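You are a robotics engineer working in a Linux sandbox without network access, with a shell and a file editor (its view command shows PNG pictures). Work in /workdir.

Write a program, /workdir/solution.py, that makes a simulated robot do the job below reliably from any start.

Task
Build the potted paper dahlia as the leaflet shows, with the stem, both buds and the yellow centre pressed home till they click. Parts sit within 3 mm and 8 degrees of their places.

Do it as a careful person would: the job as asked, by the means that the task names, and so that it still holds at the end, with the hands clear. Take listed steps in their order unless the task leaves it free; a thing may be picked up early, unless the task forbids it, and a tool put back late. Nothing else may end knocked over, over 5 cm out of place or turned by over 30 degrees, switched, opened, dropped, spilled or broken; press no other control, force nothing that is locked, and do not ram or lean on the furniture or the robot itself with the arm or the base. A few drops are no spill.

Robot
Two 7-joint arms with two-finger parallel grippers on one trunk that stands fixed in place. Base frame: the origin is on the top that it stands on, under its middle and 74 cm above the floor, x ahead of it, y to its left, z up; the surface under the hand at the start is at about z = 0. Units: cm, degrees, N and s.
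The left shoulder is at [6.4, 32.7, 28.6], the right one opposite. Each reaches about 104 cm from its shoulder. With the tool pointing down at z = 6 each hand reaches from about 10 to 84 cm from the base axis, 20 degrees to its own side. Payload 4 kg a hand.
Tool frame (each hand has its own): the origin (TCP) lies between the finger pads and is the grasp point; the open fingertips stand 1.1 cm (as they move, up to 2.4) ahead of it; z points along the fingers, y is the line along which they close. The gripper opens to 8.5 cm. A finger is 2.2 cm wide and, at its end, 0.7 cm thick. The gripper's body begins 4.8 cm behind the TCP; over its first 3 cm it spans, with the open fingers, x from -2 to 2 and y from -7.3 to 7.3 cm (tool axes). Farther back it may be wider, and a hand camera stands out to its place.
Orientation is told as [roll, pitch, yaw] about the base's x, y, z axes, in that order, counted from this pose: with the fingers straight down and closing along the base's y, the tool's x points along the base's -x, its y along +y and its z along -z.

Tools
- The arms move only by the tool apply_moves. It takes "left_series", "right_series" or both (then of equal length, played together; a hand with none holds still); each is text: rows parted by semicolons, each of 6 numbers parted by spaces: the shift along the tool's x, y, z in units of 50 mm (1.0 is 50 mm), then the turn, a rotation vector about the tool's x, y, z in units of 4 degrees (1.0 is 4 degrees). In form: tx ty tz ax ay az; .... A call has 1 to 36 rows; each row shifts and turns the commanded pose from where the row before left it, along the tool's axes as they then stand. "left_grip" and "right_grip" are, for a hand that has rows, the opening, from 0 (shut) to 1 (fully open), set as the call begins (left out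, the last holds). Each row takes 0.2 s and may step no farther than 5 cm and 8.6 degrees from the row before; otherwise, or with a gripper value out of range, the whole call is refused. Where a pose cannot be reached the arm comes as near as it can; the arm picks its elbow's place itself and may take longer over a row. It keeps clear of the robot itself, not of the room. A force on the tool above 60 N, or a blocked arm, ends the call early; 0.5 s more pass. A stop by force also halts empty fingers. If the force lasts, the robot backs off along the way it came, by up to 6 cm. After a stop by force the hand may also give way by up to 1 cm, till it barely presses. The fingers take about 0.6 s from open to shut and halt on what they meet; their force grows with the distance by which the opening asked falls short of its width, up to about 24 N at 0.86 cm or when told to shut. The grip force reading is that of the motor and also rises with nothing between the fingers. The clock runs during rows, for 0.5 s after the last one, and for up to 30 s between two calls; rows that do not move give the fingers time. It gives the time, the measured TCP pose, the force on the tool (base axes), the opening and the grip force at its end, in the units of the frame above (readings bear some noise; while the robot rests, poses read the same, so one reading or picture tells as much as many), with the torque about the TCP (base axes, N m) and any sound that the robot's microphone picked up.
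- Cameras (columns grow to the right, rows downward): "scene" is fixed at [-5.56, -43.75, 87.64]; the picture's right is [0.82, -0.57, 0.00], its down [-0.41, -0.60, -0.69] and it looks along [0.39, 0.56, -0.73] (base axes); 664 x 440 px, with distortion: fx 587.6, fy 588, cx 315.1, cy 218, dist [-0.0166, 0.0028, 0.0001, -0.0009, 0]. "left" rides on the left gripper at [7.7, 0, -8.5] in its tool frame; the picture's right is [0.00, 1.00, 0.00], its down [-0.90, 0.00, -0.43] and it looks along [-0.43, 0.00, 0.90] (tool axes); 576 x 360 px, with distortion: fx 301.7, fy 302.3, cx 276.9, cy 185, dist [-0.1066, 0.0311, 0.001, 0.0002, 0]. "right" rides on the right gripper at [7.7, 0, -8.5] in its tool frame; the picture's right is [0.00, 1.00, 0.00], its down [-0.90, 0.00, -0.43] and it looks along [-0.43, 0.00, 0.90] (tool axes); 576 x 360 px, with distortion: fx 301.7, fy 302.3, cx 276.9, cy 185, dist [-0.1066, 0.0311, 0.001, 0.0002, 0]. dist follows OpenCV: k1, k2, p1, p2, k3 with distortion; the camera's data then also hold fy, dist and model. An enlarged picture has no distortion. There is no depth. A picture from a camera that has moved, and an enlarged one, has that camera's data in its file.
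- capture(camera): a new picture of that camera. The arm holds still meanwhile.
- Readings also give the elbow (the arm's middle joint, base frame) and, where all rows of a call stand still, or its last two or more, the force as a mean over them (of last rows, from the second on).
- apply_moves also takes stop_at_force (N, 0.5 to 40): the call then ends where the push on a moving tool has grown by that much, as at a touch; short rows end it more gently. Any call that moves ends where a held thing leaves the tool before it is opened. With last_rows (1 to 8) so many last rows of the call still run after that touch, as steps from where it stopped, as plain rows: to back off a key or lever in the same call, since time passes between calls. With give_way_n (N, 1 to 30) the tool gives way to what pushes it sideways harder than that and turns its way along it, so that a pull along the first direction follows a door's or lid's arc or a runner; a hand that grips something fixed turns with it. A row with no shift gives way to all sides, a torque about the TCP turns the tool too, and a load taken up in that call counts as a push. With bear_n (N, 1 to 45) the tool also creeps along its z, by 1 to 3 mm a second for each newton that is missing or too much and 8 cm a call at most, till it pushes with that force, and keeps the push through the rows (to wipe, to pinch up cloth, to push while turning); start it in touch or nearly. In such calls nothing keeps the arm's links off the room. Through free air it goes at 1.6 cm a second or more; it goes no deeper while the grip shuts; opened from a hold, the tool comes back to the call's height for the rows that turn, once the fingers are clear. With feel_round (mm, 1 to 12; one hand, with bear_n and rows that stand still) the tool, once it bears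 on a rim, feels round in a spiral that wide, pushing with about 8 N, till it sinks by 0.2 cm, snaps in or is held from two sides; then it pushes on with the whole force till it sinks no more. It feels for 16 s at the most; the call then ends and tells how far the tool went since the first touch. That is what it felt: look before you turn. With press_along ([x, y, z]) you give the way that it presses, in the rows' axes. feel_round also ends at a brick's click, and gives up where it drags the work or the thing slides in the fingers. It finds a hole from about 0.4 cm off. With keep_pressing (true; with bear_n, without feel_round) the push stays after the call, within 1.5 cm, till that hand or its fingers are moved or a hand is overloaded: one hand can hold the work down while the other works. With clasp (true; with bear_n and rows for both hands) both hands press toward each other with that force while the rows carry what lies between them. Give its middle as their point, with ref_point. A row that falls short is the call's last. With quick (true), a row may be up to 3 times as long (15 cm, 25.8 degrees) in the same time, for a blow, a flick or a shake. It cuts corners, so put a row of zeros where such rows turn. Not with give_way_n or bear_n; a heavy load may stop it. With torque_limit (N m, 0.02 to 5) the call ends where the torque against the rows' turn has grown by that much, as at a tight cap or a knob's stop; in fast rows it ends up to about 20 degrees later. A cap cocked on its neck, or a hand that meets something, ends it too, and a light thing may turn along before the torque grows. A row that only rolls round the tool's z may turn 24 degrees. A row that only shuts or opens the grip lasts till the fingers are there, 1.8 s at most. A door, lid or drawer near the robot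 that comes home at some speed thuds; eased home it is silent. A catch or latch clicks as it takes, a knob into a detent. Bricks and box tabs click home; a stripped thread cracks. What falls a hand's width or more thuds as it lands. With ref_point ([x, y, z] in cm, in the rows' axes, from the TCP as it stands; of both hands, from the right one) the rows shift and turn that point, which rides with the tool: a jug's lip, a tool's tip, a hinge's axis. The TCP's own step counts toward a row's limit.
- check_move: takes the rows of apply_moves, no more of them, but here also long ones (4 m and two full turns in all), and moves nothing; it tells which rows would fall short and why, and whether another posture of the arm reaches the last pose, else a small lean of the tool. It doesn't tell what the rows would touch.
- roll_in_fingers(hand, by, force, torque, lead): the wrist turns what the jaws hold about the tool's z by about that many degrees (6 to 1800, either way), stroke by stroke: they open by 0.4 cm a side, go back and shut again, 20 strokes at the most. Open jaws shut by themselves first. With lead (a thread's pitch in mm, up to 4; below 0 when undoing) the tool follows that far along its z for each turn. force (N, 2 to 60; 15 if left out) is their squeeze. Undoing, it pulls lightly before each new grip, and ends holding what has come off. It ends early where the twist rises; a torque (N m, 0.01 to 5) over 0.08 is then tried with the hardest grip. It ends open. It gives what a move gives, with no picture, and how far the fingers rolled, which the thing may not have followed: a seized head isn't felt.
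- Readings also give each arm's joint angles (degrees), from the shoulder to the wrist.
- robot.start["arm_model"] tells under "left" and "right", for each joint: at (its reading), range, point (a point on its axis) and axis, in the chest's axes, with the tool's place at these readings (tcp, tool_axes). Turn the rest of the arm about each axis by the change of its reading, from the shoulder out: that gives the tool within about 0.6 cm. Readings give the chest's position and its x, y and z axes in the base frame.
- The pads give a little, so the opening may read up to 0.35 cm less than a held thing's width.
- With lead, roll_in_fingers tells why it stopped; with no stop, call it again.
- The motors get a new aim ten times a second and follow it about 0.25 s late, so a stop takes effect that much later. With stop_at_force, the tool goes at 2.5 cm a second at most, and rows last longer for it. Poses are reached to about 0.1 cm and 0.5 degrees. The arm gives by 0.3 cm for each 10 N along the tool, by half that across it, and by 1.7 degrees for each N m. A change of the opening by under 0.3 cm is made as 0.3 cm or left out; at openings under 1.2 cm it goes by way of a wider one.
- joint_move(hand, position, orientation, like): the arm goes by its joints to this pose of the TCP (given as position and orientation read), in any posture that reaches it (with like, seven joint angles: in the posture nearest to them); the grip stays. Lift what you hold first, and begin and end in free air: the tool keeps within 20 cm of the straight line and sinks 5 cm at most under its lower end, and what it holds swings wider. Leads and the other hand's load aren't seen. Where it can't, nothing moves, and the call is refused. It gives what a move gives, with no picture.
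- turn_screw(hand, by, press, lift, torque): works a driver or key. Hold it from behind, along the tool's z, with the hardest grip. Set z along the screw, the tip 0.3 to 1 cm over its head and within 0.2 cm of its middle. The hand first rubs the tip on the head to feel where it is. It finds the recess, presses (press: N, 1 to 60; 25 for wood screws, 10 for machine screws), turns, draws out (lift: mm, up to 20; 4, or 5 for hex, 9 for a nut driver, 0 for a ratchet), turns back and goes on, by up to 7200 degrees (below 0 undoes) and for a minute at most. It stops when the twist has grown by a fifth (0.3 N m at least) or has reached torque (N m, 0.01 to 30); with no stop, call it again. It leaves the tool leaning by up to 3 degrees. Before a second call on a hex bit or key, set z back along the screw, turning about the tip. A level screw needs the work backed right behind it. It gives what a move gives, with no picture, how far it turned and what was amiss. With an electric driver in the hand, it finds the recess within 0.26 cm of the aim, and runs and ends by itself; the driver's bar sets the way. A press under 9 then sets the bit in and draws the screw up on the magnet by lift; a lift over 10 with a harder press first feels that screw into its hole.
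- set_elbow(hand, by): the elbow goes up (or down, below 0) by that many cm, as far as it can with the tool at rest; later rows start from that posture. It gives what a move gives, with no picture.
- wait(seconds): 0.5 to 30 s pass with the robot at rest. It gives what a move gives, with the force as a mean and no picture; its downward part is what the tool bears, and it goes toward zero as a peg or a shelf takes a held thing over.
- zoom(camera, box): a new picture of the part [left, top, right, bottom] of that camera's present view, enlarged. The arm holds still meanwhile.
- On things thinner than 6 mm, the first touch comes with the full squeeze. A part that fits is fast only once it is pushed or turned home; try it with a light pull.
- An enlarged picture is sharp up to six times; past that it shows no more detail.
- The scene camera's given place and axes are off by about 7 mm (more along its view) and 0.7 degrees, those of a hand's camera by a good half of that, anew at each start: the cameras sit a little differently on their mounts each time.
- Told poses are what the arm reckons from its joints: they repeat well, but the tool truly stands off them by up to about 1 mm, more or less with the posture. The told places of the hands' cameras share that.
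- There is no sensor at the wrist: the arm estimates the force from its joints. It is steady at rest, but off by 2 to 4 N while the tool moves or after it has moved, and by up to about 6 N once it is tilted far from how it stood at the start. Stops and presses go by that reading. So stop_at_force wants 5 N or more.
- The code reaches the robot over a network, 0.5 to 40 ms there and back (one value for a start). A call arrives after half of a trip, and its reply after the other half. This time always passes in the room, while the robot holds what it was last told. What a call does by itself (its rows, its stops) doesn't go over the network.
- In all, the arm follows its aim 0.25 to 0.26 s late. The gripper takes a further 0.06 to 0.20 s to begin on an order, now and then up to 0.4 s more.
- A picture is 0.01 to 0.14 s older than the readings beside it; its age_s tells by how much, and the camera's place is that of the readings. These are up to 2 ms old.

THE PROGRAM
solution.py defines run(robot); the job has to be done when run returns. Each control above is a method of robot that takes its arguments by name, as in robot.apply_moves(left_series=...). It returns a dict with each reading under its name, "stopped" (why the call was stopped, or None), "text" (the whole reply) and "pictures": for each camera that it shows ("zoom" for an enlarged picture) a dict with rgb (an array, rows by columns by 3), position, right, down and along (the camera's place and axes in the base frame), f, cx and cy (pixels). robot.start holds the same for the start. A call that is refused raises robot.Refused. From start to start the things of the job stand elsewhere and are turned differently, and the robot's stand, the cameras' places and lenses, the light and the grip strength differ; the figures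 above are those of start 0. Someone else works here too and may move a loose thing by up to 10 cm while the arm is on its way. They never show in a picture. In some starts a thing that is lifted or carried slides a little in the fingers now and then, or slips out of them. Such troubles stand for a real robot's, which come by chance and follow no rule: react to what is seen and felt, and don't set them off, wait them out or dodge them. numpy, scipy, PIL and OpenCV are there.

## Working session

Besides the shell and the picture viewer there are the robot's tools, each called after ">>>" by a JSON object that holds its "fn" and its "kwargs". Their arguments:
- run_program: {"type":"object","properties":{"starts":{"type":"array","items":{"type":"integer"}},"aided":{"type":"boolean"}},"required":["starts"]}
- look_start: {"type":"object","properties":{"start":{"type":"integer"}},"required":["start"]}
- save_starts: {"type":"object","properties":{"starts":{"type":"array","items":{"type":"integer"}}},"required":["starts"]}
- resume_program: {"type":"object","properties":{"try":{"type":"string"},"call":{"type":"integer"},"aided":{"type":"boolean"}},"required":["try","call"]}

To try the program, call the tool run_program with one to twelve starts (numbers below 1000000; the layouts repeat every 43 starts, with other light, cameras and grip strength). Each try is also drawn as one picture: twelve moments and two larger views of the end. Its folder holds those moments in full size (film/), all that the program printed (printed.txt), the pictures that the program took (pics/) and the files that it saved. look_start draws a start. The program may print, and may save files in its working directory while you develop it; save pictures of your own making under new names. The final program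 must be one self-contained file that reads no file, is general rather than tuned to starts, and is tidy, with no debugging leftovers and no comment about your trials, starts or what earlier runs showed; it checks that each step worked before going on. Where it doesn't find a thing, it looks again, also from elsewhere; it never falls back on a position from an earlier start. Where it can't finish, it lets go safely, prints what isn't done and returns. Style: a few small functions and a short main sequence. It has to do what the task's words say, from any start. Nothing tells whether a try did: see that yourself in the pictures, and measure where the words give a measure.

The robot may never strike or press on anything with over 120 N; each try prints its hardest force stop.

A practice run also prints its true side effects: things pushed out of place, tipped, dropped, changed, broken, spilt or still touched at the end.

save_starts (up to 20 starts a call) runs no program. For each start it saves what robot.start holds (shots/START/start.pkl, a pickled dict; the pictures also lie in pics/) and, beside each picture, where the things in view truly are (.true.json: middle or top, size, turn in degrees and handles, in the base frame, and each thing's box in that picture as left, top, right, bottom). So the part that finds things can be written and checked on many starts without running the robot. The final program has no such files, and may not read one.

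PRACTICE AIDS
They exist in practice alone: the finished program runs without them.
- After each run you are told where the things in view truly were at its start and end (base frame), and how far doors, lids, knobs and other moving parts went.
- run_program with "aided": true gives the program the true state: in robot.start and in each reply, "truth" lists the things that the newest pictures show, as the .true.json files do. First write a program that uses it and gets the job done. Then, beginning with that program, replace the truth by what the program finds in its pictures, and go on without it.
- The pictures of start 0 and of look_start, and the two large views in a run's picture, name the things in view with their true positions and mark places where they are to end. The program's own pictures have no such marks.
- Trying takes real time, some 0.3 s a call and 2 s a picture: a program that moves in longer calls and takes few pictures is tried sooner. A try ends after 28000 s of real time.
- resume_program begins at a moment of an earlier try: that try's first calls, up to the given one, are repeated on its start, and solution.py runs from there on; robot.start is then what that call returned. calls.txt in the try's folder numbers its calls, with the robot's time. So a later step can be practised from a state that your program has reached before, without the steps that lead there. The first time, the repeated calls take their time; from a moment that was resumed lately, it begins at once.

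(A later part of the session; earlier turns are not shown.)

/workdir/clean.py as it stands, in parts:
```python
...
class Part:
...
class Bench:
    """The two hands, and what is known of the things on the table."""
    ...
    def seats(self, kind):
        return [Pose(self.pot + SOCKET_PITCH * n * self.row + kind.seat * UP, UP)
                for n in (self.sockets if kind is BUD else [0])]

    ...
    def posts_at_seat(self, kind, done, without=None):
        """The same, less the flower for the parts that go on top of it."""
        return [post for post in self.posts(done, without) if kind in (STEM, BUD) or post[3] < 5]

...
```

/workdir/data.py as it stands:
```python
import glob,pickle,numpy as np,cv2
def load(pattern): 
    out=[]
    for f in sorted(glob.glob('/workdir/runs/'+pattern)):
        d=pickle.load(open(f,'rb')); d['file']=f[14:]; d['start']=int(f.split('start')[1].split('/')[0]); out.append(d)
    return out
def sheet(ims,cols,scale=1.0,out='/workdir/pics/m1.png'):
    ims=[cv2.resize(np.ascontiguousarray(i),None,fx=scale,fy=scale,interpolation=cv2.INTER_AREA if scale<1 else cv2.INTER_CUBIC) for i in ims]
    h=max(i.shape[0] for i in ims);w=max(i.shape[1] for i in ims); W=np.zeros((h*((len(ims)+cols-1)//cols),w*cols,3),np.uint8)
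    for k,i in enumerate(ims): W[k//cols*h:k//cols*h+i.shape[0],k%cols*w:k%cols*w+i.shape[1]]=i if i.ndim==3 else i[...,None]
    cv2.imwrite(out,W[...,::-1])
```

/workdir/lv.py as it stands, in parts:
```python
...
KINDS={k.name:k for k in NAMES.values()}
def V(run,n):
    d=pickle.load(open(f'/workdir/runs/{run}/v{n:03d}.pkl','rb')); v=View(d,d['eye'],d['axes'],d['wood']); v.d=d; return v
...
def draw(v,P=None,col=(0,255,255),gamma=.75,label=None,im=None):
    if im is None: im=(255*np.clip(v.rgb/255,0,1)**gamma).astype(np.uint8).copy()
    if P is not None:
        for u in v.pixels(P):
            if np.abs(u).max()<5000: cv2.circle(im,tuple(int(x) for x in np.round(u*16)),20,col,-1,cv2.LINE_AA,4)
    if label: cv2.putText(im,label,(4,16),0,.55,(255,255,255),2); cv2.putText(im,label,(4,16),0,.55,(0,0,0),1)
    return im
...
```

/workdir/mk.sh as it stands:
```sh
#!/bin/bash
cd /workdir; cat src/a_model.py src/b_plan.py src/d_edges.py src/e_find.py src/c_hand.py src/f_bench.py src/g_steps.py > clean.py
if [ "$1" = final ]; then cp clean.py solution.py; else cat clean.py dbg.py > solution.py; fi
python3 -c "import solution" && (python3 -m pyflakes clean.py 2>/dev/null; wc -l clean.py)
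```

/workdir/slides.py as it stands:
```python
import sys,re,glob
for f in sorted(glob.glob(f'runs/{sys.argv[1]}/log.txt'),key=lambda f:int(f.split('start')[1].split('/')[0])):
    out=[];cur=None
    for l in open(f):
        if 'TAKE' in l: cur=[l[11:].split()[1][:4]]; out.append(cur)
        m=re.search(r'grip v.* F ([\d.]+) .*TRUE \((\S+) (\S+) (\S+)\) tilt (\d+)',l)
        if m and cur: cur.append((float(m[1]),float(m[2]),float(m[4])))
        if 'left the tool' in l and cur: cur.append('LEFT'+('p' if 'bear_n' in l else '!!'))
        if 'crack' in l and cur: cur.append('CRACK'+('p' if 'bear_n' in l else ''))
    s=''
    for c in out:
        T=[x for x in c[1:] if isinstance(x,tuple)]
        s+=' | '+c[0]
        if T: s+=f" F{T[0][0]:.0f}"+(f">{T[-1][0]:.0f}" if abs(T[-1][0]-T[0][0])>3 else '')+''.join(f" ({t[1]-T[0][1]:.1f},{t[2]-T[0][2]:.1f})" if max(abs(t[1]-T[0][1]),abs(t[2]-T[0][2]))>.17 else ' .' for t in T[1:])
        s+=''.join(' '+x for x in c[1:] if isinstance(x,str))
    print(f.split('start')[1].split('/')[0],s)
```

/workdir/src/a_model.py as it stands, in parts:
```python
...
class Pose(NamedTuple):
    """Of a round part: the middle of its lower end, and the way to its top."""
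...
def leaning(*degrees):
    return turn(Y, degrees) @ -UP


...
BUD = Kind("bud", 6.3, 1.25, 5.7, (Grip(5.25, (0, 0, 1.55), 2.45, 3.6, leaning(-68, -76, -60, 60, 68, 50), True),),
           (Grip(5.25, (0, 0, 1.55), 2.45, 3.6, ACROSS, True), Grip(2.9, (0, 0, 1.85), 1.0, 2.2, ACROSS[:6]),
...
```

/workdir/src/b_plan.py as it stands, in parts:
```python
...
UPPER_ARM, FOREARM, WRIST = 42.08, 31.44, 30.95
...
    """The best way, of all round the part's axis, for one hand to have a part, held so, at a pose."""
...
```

>>> {"fn": "run_program", "kwargs": {"starts": [0,4], "aided": true}}

```text
start 0: the program crashed; ended at 305 s after 204 calls; force stops 0; side effects: none; picture: runs/029_start0/film.png
truly, at the start (base frame, cm): plaster-filled pot middle [41.1, 15.5, 3.8], turned -81.0 degrees; leaf ring middle [14.5, 50.9, 0.7], turned 18.0 degrees; large petal ring middle [25.0, -5.3, 1.3], turned -87.0 degrees; medium petal ring middle [45.7, 30.7, 1.6], turned -83.0 degrees; small petal ring middle [29.4, 26.1, 1.6], turned 118.0 degrees; dahlia stem middle [48.8, -11.9, 8.6], turned -81.0 degrees; dahlia bud middle [17.6, 8.4, 0.8], turned -126.0 degrees; dahlia bud middle [41.4, -23.4, 0.8], turned -40.0 degrees; dahlia centre middle [53.3, 4.4, 1.0], turned -155.0 degrees; drilled block middle [48.8, -11.9, 1.4], turned -81.0 degrees; leaflet middle [68.5, 19.8, 13.3], turned -84.0 degrees; dye tub middle [74.0, -21.0, 2.7], turned -80.0 degrees; dye tub middle [72.0, -26.5, 2.7], turned -115.0 degrees
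truly, at the end (base frame, cm): plaster-filled pot middle [41.1, 15.5, 3.8], turned -81.0 degrees; leaf ring middle [14.5, 50.9, 0.7], turned 18.0 degrees; large petal ring middle [24.9, -5.3, 1.3], turned -87.0 degrees; medium petal ring middle [48.5, 25.1, 1.6], turned -54.0 degrees; small petal ring middle [29.4, 26.1, 1.6], turned 118.0 degrees; dahlia stem middle [48.8, -11.9, 8.6], turned -81.0 degrees; dahlia bud middle [41.4, -23.4, 0.8], turned -40.0 degrees; dahlia centre middle [53.3, 4.4, 1.0], turned -155.0 degrees
Traceback (most recent call last):
  File "solution.py", line 1141, in run
    try: _run(_Spy(robot))
         ~~~~^^^^^^^^^^^^^
  File "solution.py", line 1153, in _run
    hand.move(position+4*UP,axes); hand.touch(position+.8*UP,step=.5); hand.touch(position-.6*UP); z1=hand.read('position')[2]-position[2]
    ~~~~~~~~~^^^^^^^^^^^^^^^^^^^^
  File "solution.py", line 595, in move
    raise Trouble(f"the {self.name} arm did not get where it was to go")
<run_path>.Trouble: the left arm did not get where it was to go

start 4: the program ran to its end; ended at 466 s after 284 calls; force stops 0; side effects: none; picture: runs/029_start4/film.png
truly, at the start (base frame, cm): plaster-filled pot middle [35.4, 11.1, 3.8], turned -146.0 degrees; leaf ring middle [22.7, 31.2, 0.7], turned 87.0 degrees; large petal ring middle [17.2, -14.9, 1.3], turned 165.0 degrees; medium petal ring middle [19.0, 2.2, 1.6], turned 10.0 degrees; small petal ring middle [39.6, 27.6, 1.6], turned -175.0 degrees; dahlia stem middle [39.6, -15.5, 8.6], turned -86.0 degrees; dahlia bud middle [37.9, -3.5, 0.8], turned -11.0 degrees; dahlia bud middle [35.5, -32.7, 0.8], turned 40.0 degrees; dahlia centre middle [46.2, -1.0, 1.0], turned -47.0 degrees; drilled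 block middle [39.6, -15.5, 1.4], turned -86.0 degrees; leaflet middle [66.4, -4.0, 13.3], turned -90.0 degrees
truly, at the end (base frame, cm): plaster-filled pot middle [35.4, 11.1, 3.8], turned -146.0 degrees; leaf ring middle [22.8, 31.0, 0.7], turned 85.0 degrees; large petal ring middle [17.2, -14.8, 1.3], turned 165.0 degrees; medium petal ring middle [19.0, 1.9, 1.6], turned 7.0 degrees; small petal ring middle [39.6, 27.6, 1.6], turned -175.0 degrees; dahlia stem middle [39.6, -15.5, 8.6], turned -86.0 degrees; dahlia bud middle [37.9, -3.5, 0.8], turned -11.0 degrees; dahlia bud middle [35.5, -32.7, 0.8], turned 40.0 degrees; dahlia centre middle [46.2, -1.0, 1.0], turned -47.0 degrees
```

```bash
cd /workdir; for s in 0 4; do echo == $s; grep "EXP\|grip v\|left the" runs/029_start$s/log.txt | sed -E 's/^.{11}//; s/grip v[0-9]+ [a-z]+ ring q [0-9.]+ F [0-9.]+ gap [0-9.]+ at .*TRUE \(\S+ \S+ (\S+)\) tilt ([0-9]+).*/  [z \1 t\2]/; s/EXP +true engagement/E/' | tr '\n' ' ' | sed 's/EXP/\n/g' | cut -c1-200; echo; done; grep "measure.*medium" runs/029_start0/log.txt | cut -c1-120 | head -8
```

```text
== 0

 medium ring 0 0 engage at touch 0.34 pressed 0.38 F4 shut 0.45 F4 gap 1.77   [z 1.71 t0] E 0.47 tilt 0   [z 1.74 t0] 
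 medium ring 12 0.5 engage at touch 0.85 pressed 0.94 F9 shut 0.61 F16 gap 0.81 
 the medium ring does not lie in the fingers as it should 
 medium ring 24 0.8 engage at touch 0.50 pressed 0.55 F7 shut 0.50 F7 gap 0.0     left {} (46.44 29.54 7.21) F (-1 0 -2) gap 0.0 heard None | stopped in row 3 (left hand): the held thing left the tool
 the medium ring slipped out of the fingers 
 medium ring -24 -0.8 engage at touch 0.59 pressed 0.63 F6 shut 0.53 F9 gap 0.72 
 the medium ring does not lie in the fingers as it should 
 medium ring 40 0.95 engage at touch 0.48 pressed 0.64 F4 shut 0.64 F4 gap 0.0     left {} (45.82 29.13 7.40) F (-2 -0 -0) gap 0.0 heard None | stopped in row 3 (left hand): the held thing left the to
 the medium ring slipped out of the fingers 
 medium ring 24 0.5 engage at touch 0.48 pressed 0.56 F6 shut 0.34 F10 gap 0.81 
 the medium ring does not lie in the fingers as it should 
 large ring 0 0 engage at touch 0.60 pressed 0.61 F7 shut 0.66 F4 gap 1.77   [z 1.81 t0] E 0.62 tilt 0   [z 1.80 t0] 
 large ring 24 0.8 engage at touch 0.63 pressed 0.64 F7 shut 0.69 F4 gap 1.8   [z 1.86 t0] E 0.62 tilt 0   [z 1.88 t0] 

== 4

 medium ring 0 0 engage at touch 0.40 pressed 0.44 F9 shut 0.50 F9 gap 1.8   [z 1.71 t0] E 0.47 tilt 0   [z 1.78 t0] 
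 medium ring 12 0.5 engage at touch 0.44 pressed 0.49 F7 shut 0.51 F6 gap 1.77   [z 1.82 t0] E 0.37 tilt 0   [z 1.79 t0] 
 medium ring 24 0.8 engage at touch 0.50 pressed 0.55 F8 shut 0.60 F6 gap 1.77   [z 1.67 t0] E 0.58 tilt 0   [z 1.72 t0] 
 medium ring -24 -0.8 engage at touch 0.54 pressed 0.59 F6 shut 0.64 F5 gap 1.77   [z 1.64 t1] E 0.61 tilt 1   [z 1.64 t1] 
 medium ring 40 0.95 engage at touch 0.51 pressed 0.56 F6 shut 0.64 F4 gap 1.77   [z 1.80 t0] E 0.56 tilt 0   [z 1.86 t0] 
 medium ring 24 0.5 engage at touch 0.30 pressed 0.35 F7 shut 0.37 F7 gap 1.77   [z 1.88 t0] E 0.35 tilt 0   [z 1.92 t0] 
 large ring 0 0 engage at touch 0.60 pressed 0.60 F6 shut 0.65 F5 gap 1.71   [z 1.80 t1] E 0.63 tilt 1   [z 1.76 t1] 
 large ring 24 0.8 engage at touch 0.63 pressed 0.68 F6 shut 0.71 F5 gap 1.8   [z 1.86 t0] E 0.62 tilt 0   [z 1.91 t0] 
 leaf ring 0 0 engage at touch 0.77 pressed 0.78 F6 shut 0.78 F5 gap 1.68   [z 2.29 t0] E 0.74 tilt 0   [z 2.24 t0] 
 leaf ring 24 0.8 engage at touch 0.80 pressed 0.84 F8 shut 0.83 F7 gap 1.68   [z 2.50 t0] E 0.52 tilt 0   [z 2.54 t0] 
 empty force 19.5 

[ 13   22] measure v7 left medium ring 0.5 q 0.54 mid (45.55 30.51 1.60) tilt 0 az -180 ERR (-0.15 -0.19 0.00) tilt 0 ya
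[ 51   76] measure v38 left medium ring 0.3 q 0.45 mid (45.69 30.95 1.62) tilt 0 az -180 ERR (-0.01 0.25 0.02) tilt 0 ya
[ 70   99] measure v41 left medium ring 0.5 q 0.46 mid (45.63 31.04 1.64) tilt 0 az -180 ERR (0.03 0.24 0.04) tilt 0 yaw
[ 74  106] measure v42 left medium ring 0.3 q 0.43 mid (45.67 31.04 1.65) tilt 0 az -180 ERR (0.07 0.24 0.05) tilt 0 yaw
[ 87  120] measure v44 left medium ring 0.5 q 0.06 mid (45.71 29.63 1.66) tilt 0 az -180 ERR (-1.69 4.13 0.06) tilt 0 ya
[ 91  126] measure v45 left medium ring 0.3 q 0.11 mid (46.45 29.34 1.65) tilt 0 az -180 ERR (-0.95 3.84 0.05) tilt 0 ya
[103  139] measure v46 left medium ring 0.5 q 0.09 mid (46.29 28.05 1.66) tilt 0 az -180 ERR (-2.81 2.65 0.06) tilt 0 ya
[107  154] measure v47 left medium ring 0.3 q 0.08 mid (45.72 28.34 1.66) tilt 0 az -180 ERR (-3.38 2.94 0.06) tilt 0 ya
```

```bash
cd /workdir; ./mk.sh; grep -h "feel_round" runs/028*/log.txt | wc -l; grep -c REFUSED runs/028*/log.txt | sed 's/runs.028_start//;s/.log.txt//' | tr '\n' ' '; grep -h "REFUSED" runs/028*/log.txt | cut -c12-120 | sort | uniq -c; cat > t11.py <<'E'
from lv import *
np.set_printoptions(precision=1,suppress=True)
def load_bench(f):
    d=pickle.load(open(f,'rb')); b=Bench.__new__(Bench); b.__dict__.update(d); b.loose=[Part(KINDS[n],Pose(f,a)) for n,f,a in d['loose']]; b.tried=Counter(); b.hands={}; return b
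if __name__=='__main__':
    b=load_bench('runs/028_start10/bench116.pkl'); print(b.pot,b.row,b.sockets)
    g=BUD.grips[0]
    for side in (1,-1):
      for l in (-76,-68,68):
        ax=leaning(l)[0]; v=plan_visit(side,BUD,g,Pose(g.at-g.hold*ax,ax),b.seats(BUD)[0],b.posts_at_seat(BUD,2))
        print(side,l,round(v.cost,1),v.path[0],v.path[-1],'z',v.axes[:,2],v.joints,'wrist',v.path[0]-WRIST*v.axes[:,2])
E
python3 t11.py; sed -n 108,122p runs/028_start10/calls.txt; grep "TAKE" runs/028_start10/log.txt | cut -c1-90
```

```text
1058 clean.py
4
0:3 10:12 11:0 2:1 20:0 36:0 37:1 4:0 6:0 7:1 8:1 9:0      19 REFUSED joint_move it found no way there; nothing moved
[13.8 18.7  0. ] [1. 0. 0.] {-1}
1 -76 5.3 [ 9.3 18.2 39. ] [ 9.3 18.2 11.3] z [ 0.9  0.3 -0.2] [ 162.5   18.7   30.   118.7   29.4  111.1 -150.2] wrist [-19.7  10.4  46.5]
1 -68 5.5 [ 9.4 18.2 39. ] [ 9.4 18.2 11.5] z [ 0.9  0.2 -0.4] [ 162.8   12.5   30.   116.7   28.4  111.5 -149.6] wrist [-18.3  10.8  50.6]
1 68 5.3 [ 9.4 18.6 39. ] [ 9.4 18.6 11.5] z [ 0.9 -0.  -0.4] [164.    6.6  15.  122.6  30.1 111.9  26.6] wrist [-19.3  18.6  50.6]
-1 -76 0.2 [ 9.3 18.2 39. ] [ 9.3 18.2 11.3] z [ 0.9  0.3 -0.2] [ 120.6   34.5   -0.    87.7   69.8   95.2 -125.1] wrist [-19.7  10.4  46.5]
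-1 -68 0.0 [ 9.4 18.2 39. ] [ 9.4 18.2 11.5] z [ 0.9  0.2 -0.4] [ 119.    31.4   -0.    84.9   64.2   92.  -119.5] wrist [-18.3  10.8  50.6]
-1 68 0.0 [ 9.4 18.2 39. ] [ 9.4 18.2 11.5] z [ 0.9  0.2 -0.4] [119.   31.4  -0.   84.9  64.2  92.   60.5] wrist [-18.3  10.8  50.6]
108 191.8 s apply_moves
109 192.7 s apply_moves
110 193.7 s wait
111 194.8 s apply_moves
112 198.3 s apply_moves
113 198.3 s zoom
114 204.6 s joint_move
115 211.1 s joint_move
116 213.4 s apply_moves
117 214.3 s apply_moves
118 216.3 s apply_moves
119 218.2 s apply_moves
120 219.1 s apply_moves
121 220.3 s apply_moves
122 223.0 s apply_moves
[ 52   66] TAKE stem -1 cost 1.3 width 0.6 lean -0 (39.3 -15.4 13.0)
[ 75  119] TAKE bud -1 cost 2.3 width 2.45 lean -76 (42.8 17.7 2.7)
[102  175] TAKE bud -1 cost 8.3 width 2.45 lean -76 (45.9 -1.1 2.7)
[142  257] TAKE bud -1 cost 9.3 width 2.45 lean 68 (45.9 -0.9 2.7)
[182  329] TAKE bud -1 cost 10.5 width 2.45 lean -76 (45.7 -0.9 2.7)
[222  409] TAKE bud 1 cost 12.9 width 2.45 lean -76 (45.8 -0.8 2.7)
[263  502] TAKE bud 1 cost 13.2 width 2.45 lean 68 (46.1 -0.7 2.7)
[304  574] TAKE bud -1 cost 13.2 width 2.45 lean 68 (46.0 -0.6 2.7)
```

```bash
cd /workdir; ls runs/028_start10/film | head -20; python3 - <<'E'
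from lv import *
ims=[draw(V('028_start10',n)) for n in (2,)]
ims.append(cv2.imread('start0/pics/000_scene.png')[...,::-1])
import glob
for f in sorted(glob.glob('runs/028_start10/film/*'))[-2:]: ims.append(cv2.resize(cv2.imread(f)[...,::-1],(600,400)))
sheet(ims,2,.85)
E
```

```text
00_0s.png
01_35s.png
02_60s.png
03_90s.png
04_117s.png
05_160s.png
06_195s.png
07_254s.png
08_316s.png
09_406s.png
10_512s.png
11_622s.png
```

View /workdir/pics/m1.png

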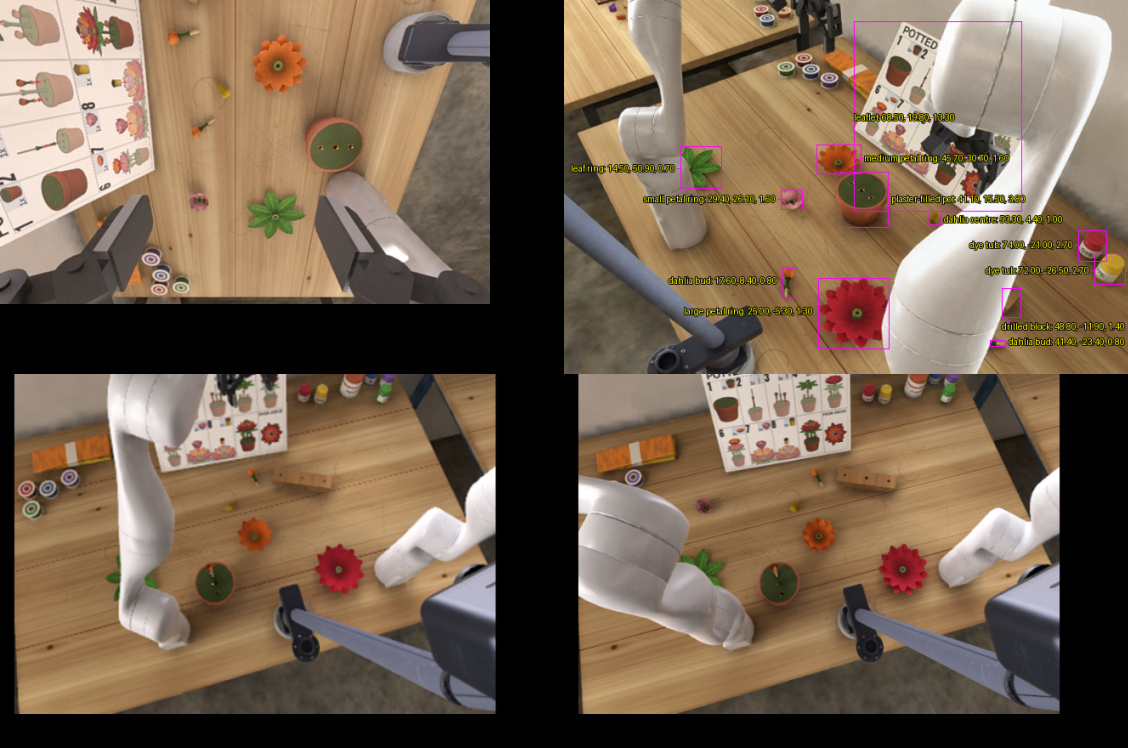

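```bash
cd /workdir; python3 slides.py '028_*' | sed 's/ \. / /g; s/ F[0-9]*//g' | cut -c1-200; grep -H "left the tool" runs/02[345]*/log.txt runs/01*/printed.txt | cut -c1-190 | head; grep -h "TAKE\|entered" runs/028_start0/log.txt | cut -c1-60 | head -14 | tr '\n' ' '
```

```text
0  | stem | bud | bud | leaf | larg | medi LEFT!! | cent | medi | medi LEFT!! | medi | medi
2  | cent | stem | bud | bud | leaf | larg | medi | smal | cent (0.2,-0.5)
4  | bud | cent | stem | bud | bud | leaf | larg | medi | smal | cent .
6  | cent | stem | bud | bud | leaf | larg | medi | smal | cent .
7  | stem | bud | bud | leaf | larg | medi | smal | cent .
8  | stem | bud | bud | leaf | larg | medi | smal>7 | cent .
9  | stem | bud | bud | leaf | leaf LEFT!! | leaf LEFT!! | leaf | leaf LEFT!! | leaf LEFT!!
10  | stem | bud | bud | bud | bud | bud | bud | bud
11  | cent | stem | bud | bud | leaf | larg | medi | medi | medi | medi LEFT!! | medi | smal | cent .
20  | bud | stem | bud | bud | leaf | larg | medi | medi | smal | cent .
36  | stem | bud | bud LEFTp | bud .
37  | stem | bud | bud | bud | leaf | larg | medi | smal | cent | cent | cent .
runs/023_start0/log.txt:[167  296]     left {} (42.25 17.83 39.01) F (2 -0 -0) gap 0.0 heard None | stopped (left hand): the held thing left the tool; the commanded pose is now the measured 
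runs/012_start0/printed.txt:stopped stopped in row 3 (left hand): the held thing left the tool; the commanded pose i
[ 48   59] TAKE stem 1 cost 1.5 width 0.6 lean -0 (48.8 -11. [ 69  113] entered (0.15 -0.04 -0.65) [ 72  118] TAKE bud -1 cost 1.1 width 2.45 lean -68 (39.5 -2 [ 92  155] entered (0.01 -0.09 0.77) [100  170] TAKE bud 1 cost 7.6 width 2.45 lean -76 (19.1 9.7 [122  225] entered (0.06 0.05 0.83) [130  240] TAKE leaf ring 1 cost 10.2 width 1.8 lean 12 (14. [154  289] entered (0.00 -0.03 0.09) [157  294] TAKE large ring 1 cost 0.0 width 1.8 lean -0 (25. [180  356] entered (-0.05 -0.00 0.06) [183  361] TAKE medium ring 1 cost 0.2 width 1.8 lean -0 (45 [216  434] TAKE centre -1 cost 5.3 width 2.2 lean 79 (54.6 1 [235  465] TAKE medium ring -1 cost 13.1 width 1.8 lean 24 ( [259  531] TAKE medium ring -1 cost 14.0 width 1.8 lean 18 ( 
```

```bash
cd /workdir && cat mk.sh && wc -l src/* && cat src/a_model.py src/b_plan.py
```

```text
#!/bin/bash
cd /workdir; cat src/a_model.py src/b_plan.py src/d_edges.py src/e_find.py src/c_hand.py src/f_bench.py src/g_steps.py > clean.py
if [ "$1" = final ]; then cp clean.py solution.py; else cat clean.py dbg.py > solution.py; fi
python3 -c "import solution" && (python3 -m pyflakes clean.py 2>/dev/null; wc -l clean.py)
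  104 src/a_model.py
  161 src/b_plan.py
  158 src/c_hand.py
  192 src/d_edges.py
   74 src/e_find.py
  125 src/f_bench.py
  244 src/g_steps.py
 1058 total
"""Builds the potted paper dahlia: stem, two buds, four rings and the centre, in the leaflet's order.

Lengths are in cm, angles in degrees, forces in N; places are in the robot's base frame.
"""
from collections import Counter, namedtuple
from dataclasses import dataclass
from typing import NamedTuple

import cv2
import numpy as np
from scipy.spatial.transform import Rotation

X, Y, UP = np.eye(3)


def unit(v):
    return v / np.linalg.norm(v, axis=-1, keepdims=True)


def turn(axis, degrees):
    """Rotation matrices about one axis."""
    angles = np.radians(np.asarray(degrees, float))
    return Rotation.from_rotvec(angles.reshape(-1, 1) * axis).as_matrix().reshape(angles.shape + (3, 3))


def swing(a, b):
    """The shortest rotation that takes direction a to direction b."""
    normal = np.cross(a, b)
    size = np.linalg.norm(normal)
    return turn(normal / max(size, 1e-9), np.degrees(np.arctan2(size, a @ b)))


def frame(first, hint):
    """Axes of which the first is given and the second is as near to the hint as can be."""
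    third = unit(np.cross(first, hint))
    return np.c_[first, np.cross(third, first), third]


# ---------------------------------------------------------------- the parts

class Trouble(Exception):
    """A step did not work out."""


class Pose(NamedTuple):
    """Of a round part: the middle of its lower end, and the way to its top."""
    foot: np.ndarray
    axis: np.ndarray

    def at(self, heights):
        return self.foot + np.multiply.outer(heights, self.axis)

    def lies(self):
        return abs(self.axis[2]) < 0.6


@dataclass(eq=False)
class Grip:
    """A way for the fingers to hold a part."""
    hold: float         # this point of its axis ...
    at: tuple           # ... goes to this point of the tool
    width: float
    opening: float
    axes: np.ndarray    # the directions that its axis may have in the tool, the best first
    frail: bool = False


@dataclass(eq=False)
class Kind:
    """A kind of part: its size, the height of its foot when home, and the grips to build it in or just to move it."""
    name: str
    length: float
    radius: float
    seat: float
    grips: tuple = ()
    spare_grips: tuple = ()


def leaning(*degrees):
    return turn(Y, degrees) @ -UP


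SLIGHT = 0, 6, -6, 12, -12, 18, -18, 24, -24
ACROSS = leaning(-79, 79, -65, 65, -95, 95, -55, 55, -110, 110, -45, 45, -125, 125)
LENGTHWISE = np.array([(0, 0.9945, -0.105), (0, -0.9945, -0.105)])
POT = Kind("pot", 7.5, 5.65, 0)
STEM = Kind("stem", 15.8, 0.9, 5.4, (Grip(12.3, (0, 0, 0), 0.6, 4.0, leaning(0, 8, -8, 16, -16)),
                                     Grip(12.3, (0, 0, 1.8), 0.6, 2.6, leaning(-72, -80, -64, 72, 64))),
            (Grip(6.0, (0, 0, 1.75), 1.0, 3.0, ACROSS),))
BUD = Kind("bud", 6.3, 1.25, 5.7, (Grip(5.25, (0, 0, 1.55), 2.45, 3.6, leaning(-68, -76, -60, 60, 68, 50), True),),
           (Grip(5.25, (0, 0, 1.55), 2.45, 3.6, ACROSS, True), Grip(2.9, (0, 0, 1.85), 1.0, 2.2, ACROSS[:6]),
            Grip(3.15, (0.6, 0, 1.2), 6.3, 7.4, LENGTHWISE, True)))
LEAF = Kind("leaf ring", 1.3, 8.2, 14.5, (Grip(1.3, (0, 0, 1.65), 1.8, 2.4, leaning(*SLIGHT)),))
LARGE = Kind("large ring", 2.7, 7.4, 15.8, (Grip(1.4, (0, 0, 1.75), 1.8, 2.4, leaning(*SLIGHT)),))
MEDIUM = Kind("medium ring", 3.2, 5.3, 17.2, (Grip(1.4, (0, 0, 1.95), 1.8, 2.3, leaning(*SLIGHT)),))
SMALL = Kind("small ring", 3.2, 2.6, 18.6, (Grip(1.4, (0, 0, 1.9), 4.8, 6.2, leaning(*SLIGHT, 32, -32, 40, -40), True),))
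CENTRE = Kind("centre", 2.8, 1.1, 20.0, (Grip(2.2, (-0.5, 0, 1.75), 2.2, 3.4, leaning(-70, -78, -62)),),
              (Grip(1.8, (0, 0, 1.75), 2.2, 3.4, ACROSS), Grip(1.4, (0.3, 0, 1.6), 2.8, 4.0, LENGTHWISE)))
ORDER = STEM, BUD, BUD, LEAF, LARGE, MEDIUM, SMALL, CENTRE
RINGS = LEAF, LARGE, MEDIUM, SMALL
SOCKET_PITCH = 3.0
DOWEL_TOP = STEM.seat + STEM.length


# ---------------------------------------------------------------- choosing a hand and a posture

UPPER_ARM, FOREARM, WRIST = 42.08, 31.44, 30.95
JOINT_LOW = np.array([-175, -126, -175, 8, -175, 5, -175])
JOINT_HIGH = np.array([175, 126, 175, 145, 175, 117, 175])
SWIVELS = np.arange(-45.0, 46, 15)
CRUISE = 39.0  # height of the tool on long ways
PARK = np.array([22.0, 58.0, 40.0])
# Balls (x, y, z, radius) that cover the gripper's body, its camera and the wrist, in the tool's axes.
HAND_BALLS = np.array([[0, 0, -6.6, 2.2], [0, 4.6, -6, 2.2], [0, -4.6, -6, 2.2], [0, 0, -11, 4.2],
                       [7.2, 0, -10, 2.8], [5.3, 3, -14.5, 2.8], [5.3, -3, -14.5, 2.8], [-3.5, 0, -10, 2.7],
                       [0, 0, -16, 4.6], [0, 0, -21, 4.6], [0, 0, -26, 4.8], [0, 0, -31, 5.2]])
# Obstacles are posts, that is upright cylinders (x, y, radius, bottom, top). These are the mast and the pedestals.
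ROBOT_POSTS = [(0, 0, 4.5, 0, 12), (-7, 0, 5, 0, 70), (6, 33, 4.8, 0, 35), (6, -33, 4.8, 0, 35)]
TABLE_POST = (0, 0, 500, -50, 0)
Visit = namedtuple("Visit", "cost side path axes joints")  # the path runs from cruising height down to the pose
Grasp = namedtuple("Grasp", "cost grip held visit")        # held is the part's pose in the tool's axes


def by_cost(plan):
    return plan.cost


def shoulder(side):
    return np.array([6.0, 33.0 * side, 28.58])


def arm_postures(side, position, axes, swivel):
    """Joint angles for poses of the tool and a swivel of the elbow, and the elbow's place."""
    w = position - WRIST * axes[..., 2] - shoulder(side)
    bend = np.arccos(np.clip(((w ** 2).sum(-1) - UPPER_ARM ** 2 - FOREARM ** 2) / (2 * UPPER_ARM * FOREARM), -1, 1))
    roll = np.radians(swivel) * side + 0 * bend
    out, on = FOREARM * np.sin(bend), UPPER_ARM + FOREARM * np.cos(bend)
    reach = np.sqrt(np.maximum(w[..., 0] ** 2 + w[..., 1] ** 2 - (out * np.sin(roll)) ** 2, 0))
    pitch = np.degrees(np.arctan2(reach, w[..., 2]) - np.arctan2(out * np.cos(roll), on))
    yaw = np.degrees(np.arctan2(w[..., 1], w[..., 0]) - np.arctan2(out * np.sin(roll), reach))
    roll, bend = np.degrees(roll), np.where(reach > 10, np.degrees(bend), 0)
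    upper = turn(UP, yaw) @ turn(Y, pitch)
    m = np.swapaxes(upper @ turn(UP, roll) @ turn(Y, bend), -1, -2) @ axes @ np.diag([-1.0, -1.0, 1.0])
    wrist = np.degrees([side * np.arctan2(m[..., 1, 2], m[..., 0, 2]), np.arccos(np.clip(m[..., 2, 2], -1, 1)),
                        side * np.arctan2(m[..., 2, 1], -m[..., 2, 0])])
    return np.stack([-side * yaw, pitch, side * roll, bend, *wrist], -1), shoulder(side) + UPPER_ARM * upper[..., 2]


def fingertip(gap):
    """How far the fingertips stand ahead of the tool's origin."""
    return np.sqrt(5.715 ** 2 - (gap / 2 - 0.5) ** 2) - 3.33


def finger_balls(gap):
    """Balls that cover both fingers at this opening."""
    one = np.array([[0.7, 0.35, -0.4, 0.4], [-0.7, 0.35, -0.4, 0.4], [0, 0.6, -2.0, 0.9], [0, 1.2, -3.7, 1.3],
                    [0, 2.0, -5.5, 1.8]]) + [0, gap / 2, fingertip(gap), 0]
    return np.r_[one, one * [1, -1, 1, 1]]


def load_balls(kind, held):
    """Balls that cover a held part."""
    if kind in RINGS:
        rim = turn(held.axis, np.arange(0, 360, 30)) @ unit(np.cross(held.axis, X))
        return np.c_[held.foot + held.axis + rim * (kind.radius - 1), np.full(12, 0.7)]
    return np.c_[held.foot + np.linspace(0.5, kind.length - 1, 4)[:, None] * held.axis, np.full(4, 0.7)]


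def clearance(centres, radii, posts):
    """The free room round each ball."""
    x, y, radius, bottom, top = np.array(posts, np.float32).T
    centres = centres.astype(np.float32)[..., None]
    across = np.hypot(centres[..., 0, :] - x, centres[..., 1, :] - y) - radius
    along = np.maximum(bottom - centres[..., 2, :], centres[..., 2, :] - top)
    outside = np.hypot(np.maximum(across, 0), np.maximum(along, 0))
    return (outside + np.minimum(np.maximum(across, along), 0)).min(-1) - radii


def ways_down(side, position, axes, way, height):
    """Paths from cruising height down to poses of the tool: along `way`, but kept within easy reach higher up."""
    low = position[:, 2:]
    rises = np.linspace(np.maximum(height - low, 11), 10 + 0 * low, 4)
    upper = position + way / way[..., 2:] * rises
    wrist = upper - WRIST * axes[..., 2] - shoulder(side)
    reach, rise = np.linalg.norm(wrist[..., :2], axis=-1, keepdims=True), np.minimum(wrist[..., 2:], 55)
    easy = np.clip(reach, np.linspace(27, 0, 4)[:, None, None], np.sqrt(69.0 ** 2 - rise ** 2) - np.maximum(rise - 38, 0))
    upper[:3] += (wrist * [1, 1, 0] * (easy / reach - 1))[:3]
    return np.stack([*upper, position + 4 * way, position], 1)


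def best_visit(side, paths, axes, gap, posts, load=None):
    """The path that keeps the joints farthest from their limits and the hand farthest from the obstacles."""
    joints, elbow = arm_postures(side, paths[:, None], axes[:, None, None], SWIVELS[:, None])
    margin = np.minimum(joints - JOINT_LOW, JOINT_HIGH - joints).min((-1, -2))
    twist = np.abs(np.diff(joints, axis=-2)).max((-1, -2))

    def placed(balls):
        return paths[:, :, None] + np.einsum("nij,kj->nki", axes, balls[:, :3])[:, None], balls[:, 3]

    other_arm = [(6, -33 * side, 6.5, 28, 75), (PARK[0], -PARK[1] * side, 11, 35, 80)]
    posts = [TABLE_POST] + ROBOT_POSTS + other_arm + posts
    centres, radii = placed(HAND_BALLS)
    own_arm = shoulder(side) + (elbow - shoulder(side))[..., None, :] * np.linspace(0.15, 0.75, 4)[:, None]
    room = np.linalg.norm(centres[:, None, :, 3:, None] - own_arm[..., None, :, :], axis=-1) - radii[3:, None] - 5
    room = np.minimum(room.min((-1, -2, -3)), clearance(centres, radii, posts).min((-1, -2))[:, None])
    tight = clearance(*placed(finger_balls(gap)), posts).min((-1, -2))
    if load is not None:
        tight = np.minimum(tight, clearance(*placed(load), posts)[:, :-1].min((-1, -2)) / 2)
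    cost = (np.maximum(22 - margin, 0) ** 2 / 60 + np.abs(SWIVELS) / 30 + np.maximum(twist - 30, 0) / 5
            + np.maximum(3 - room, 0) ** 2 + 20 * np.maximum(0.3 - tight, 0)[:, None])
    cost[(margin < 3) | (room < 0.3) | (tight < -0.1)[:, None]] = np.inf
    i, j = np.unravel_index(cost.argmin(), cost.shape)
    return Visit(cost[i, j], side, paths[i], axes[i], joints[i, j, 0])


def plan_visit(side, kind, grip, held, pose, posts):
    """The best way, of all round the part's axis, for one hand to have a part, held so, at a pose."""
    if pose.lies():
        axes = turn(pose.axis, [0, -10, 10] * 2) @ frame(pose.axis, -UP) @ frame(held.axis, UP + X / 99).T
        ways = np.r_[unit(0.2 * UP - axes[:3, :, 2]), [UP] * 3]
    else:
        axes = turn(pose.axis, np.arange(0, 360, 15)) @ frame(pose.axis, X) @ frame(held.axis, Y).T
        ways = np.tile(pose.axis, (len(axes), 1))
    paths = ways_down(side, pose.foot - axes @ held.foot, axes, ways, CRUISE + 6 * (kind is STEM))
    return best_visit(side, paths, axes, grip.opening, posts, load_balls(kind, held))


def plan_grasps(kind, grips, pose, posts):
    """Every way to take a part with one of these grips."""
    for side in (1, -1):
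        for grip in grips:
            for rank, axis in enumerate(grip.axes, 4 * grips.index(grip)):
                held = Pose(grip.at - grip.hold * axis, axis)
                visit = plan_visit(side, kind, grip, held, pose, posts)
                if np.isfinite(visit.cost):
                    yield Grasp(visit.cost + 1.5 * rank, grip, held, visit)


def plan_transfer(kind, grasps, goals, posts):
    """The best of these grasps for bringing the part to one of the goals with the same hand, at the whole cost."""
    best = Grasp(np.inf, None, None, None)
    for grasp in sorted(grasps, key=by_cost):
        if grasp.cost < best.cost:
            visits = [plan_visit(grasp.visit.side, kind, grasp.grip, grasp.held, goal, posts) for goal in goals]
            best = min(best, grasp._replace(cost=grasp.cost + min(visits, key=by_cost).cost), key=by_cost)
    return best


def part_posts(kind, pose):
    if pose.lies():
        return [(x, y, kind.radius, 0, z + kind.radius) for x, y, z in pose.at(np.arange(0.8, kind.length, 1.3))]
    return [(*pose.foot[:2], kind.radius, *sorted(pose.at([0, kind.length])[:, 2]))]


def block_posts(centre, along):
    return [(*(centre + s * along + t * np.cross(UP, along))[:2], 1.1, 0, 2.8)
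            for s in np.linspace(-8.2, 8.2, 14) for t in (-1.15, 1.15)]


def leaflet_posts(middle, back):
    """The leaflet stands on an edge with this middle and leans back."""
    return [(*(middle + s * np.cross(UP, back) + depth * back)[:2], 1.8, 0, min(2 * depth - 1, 26.5))
            for depth in (1.8, 4, 6.5, 9, 11.5, 14) for s in np.linspace(-19.8, 19.8, 15)]
```

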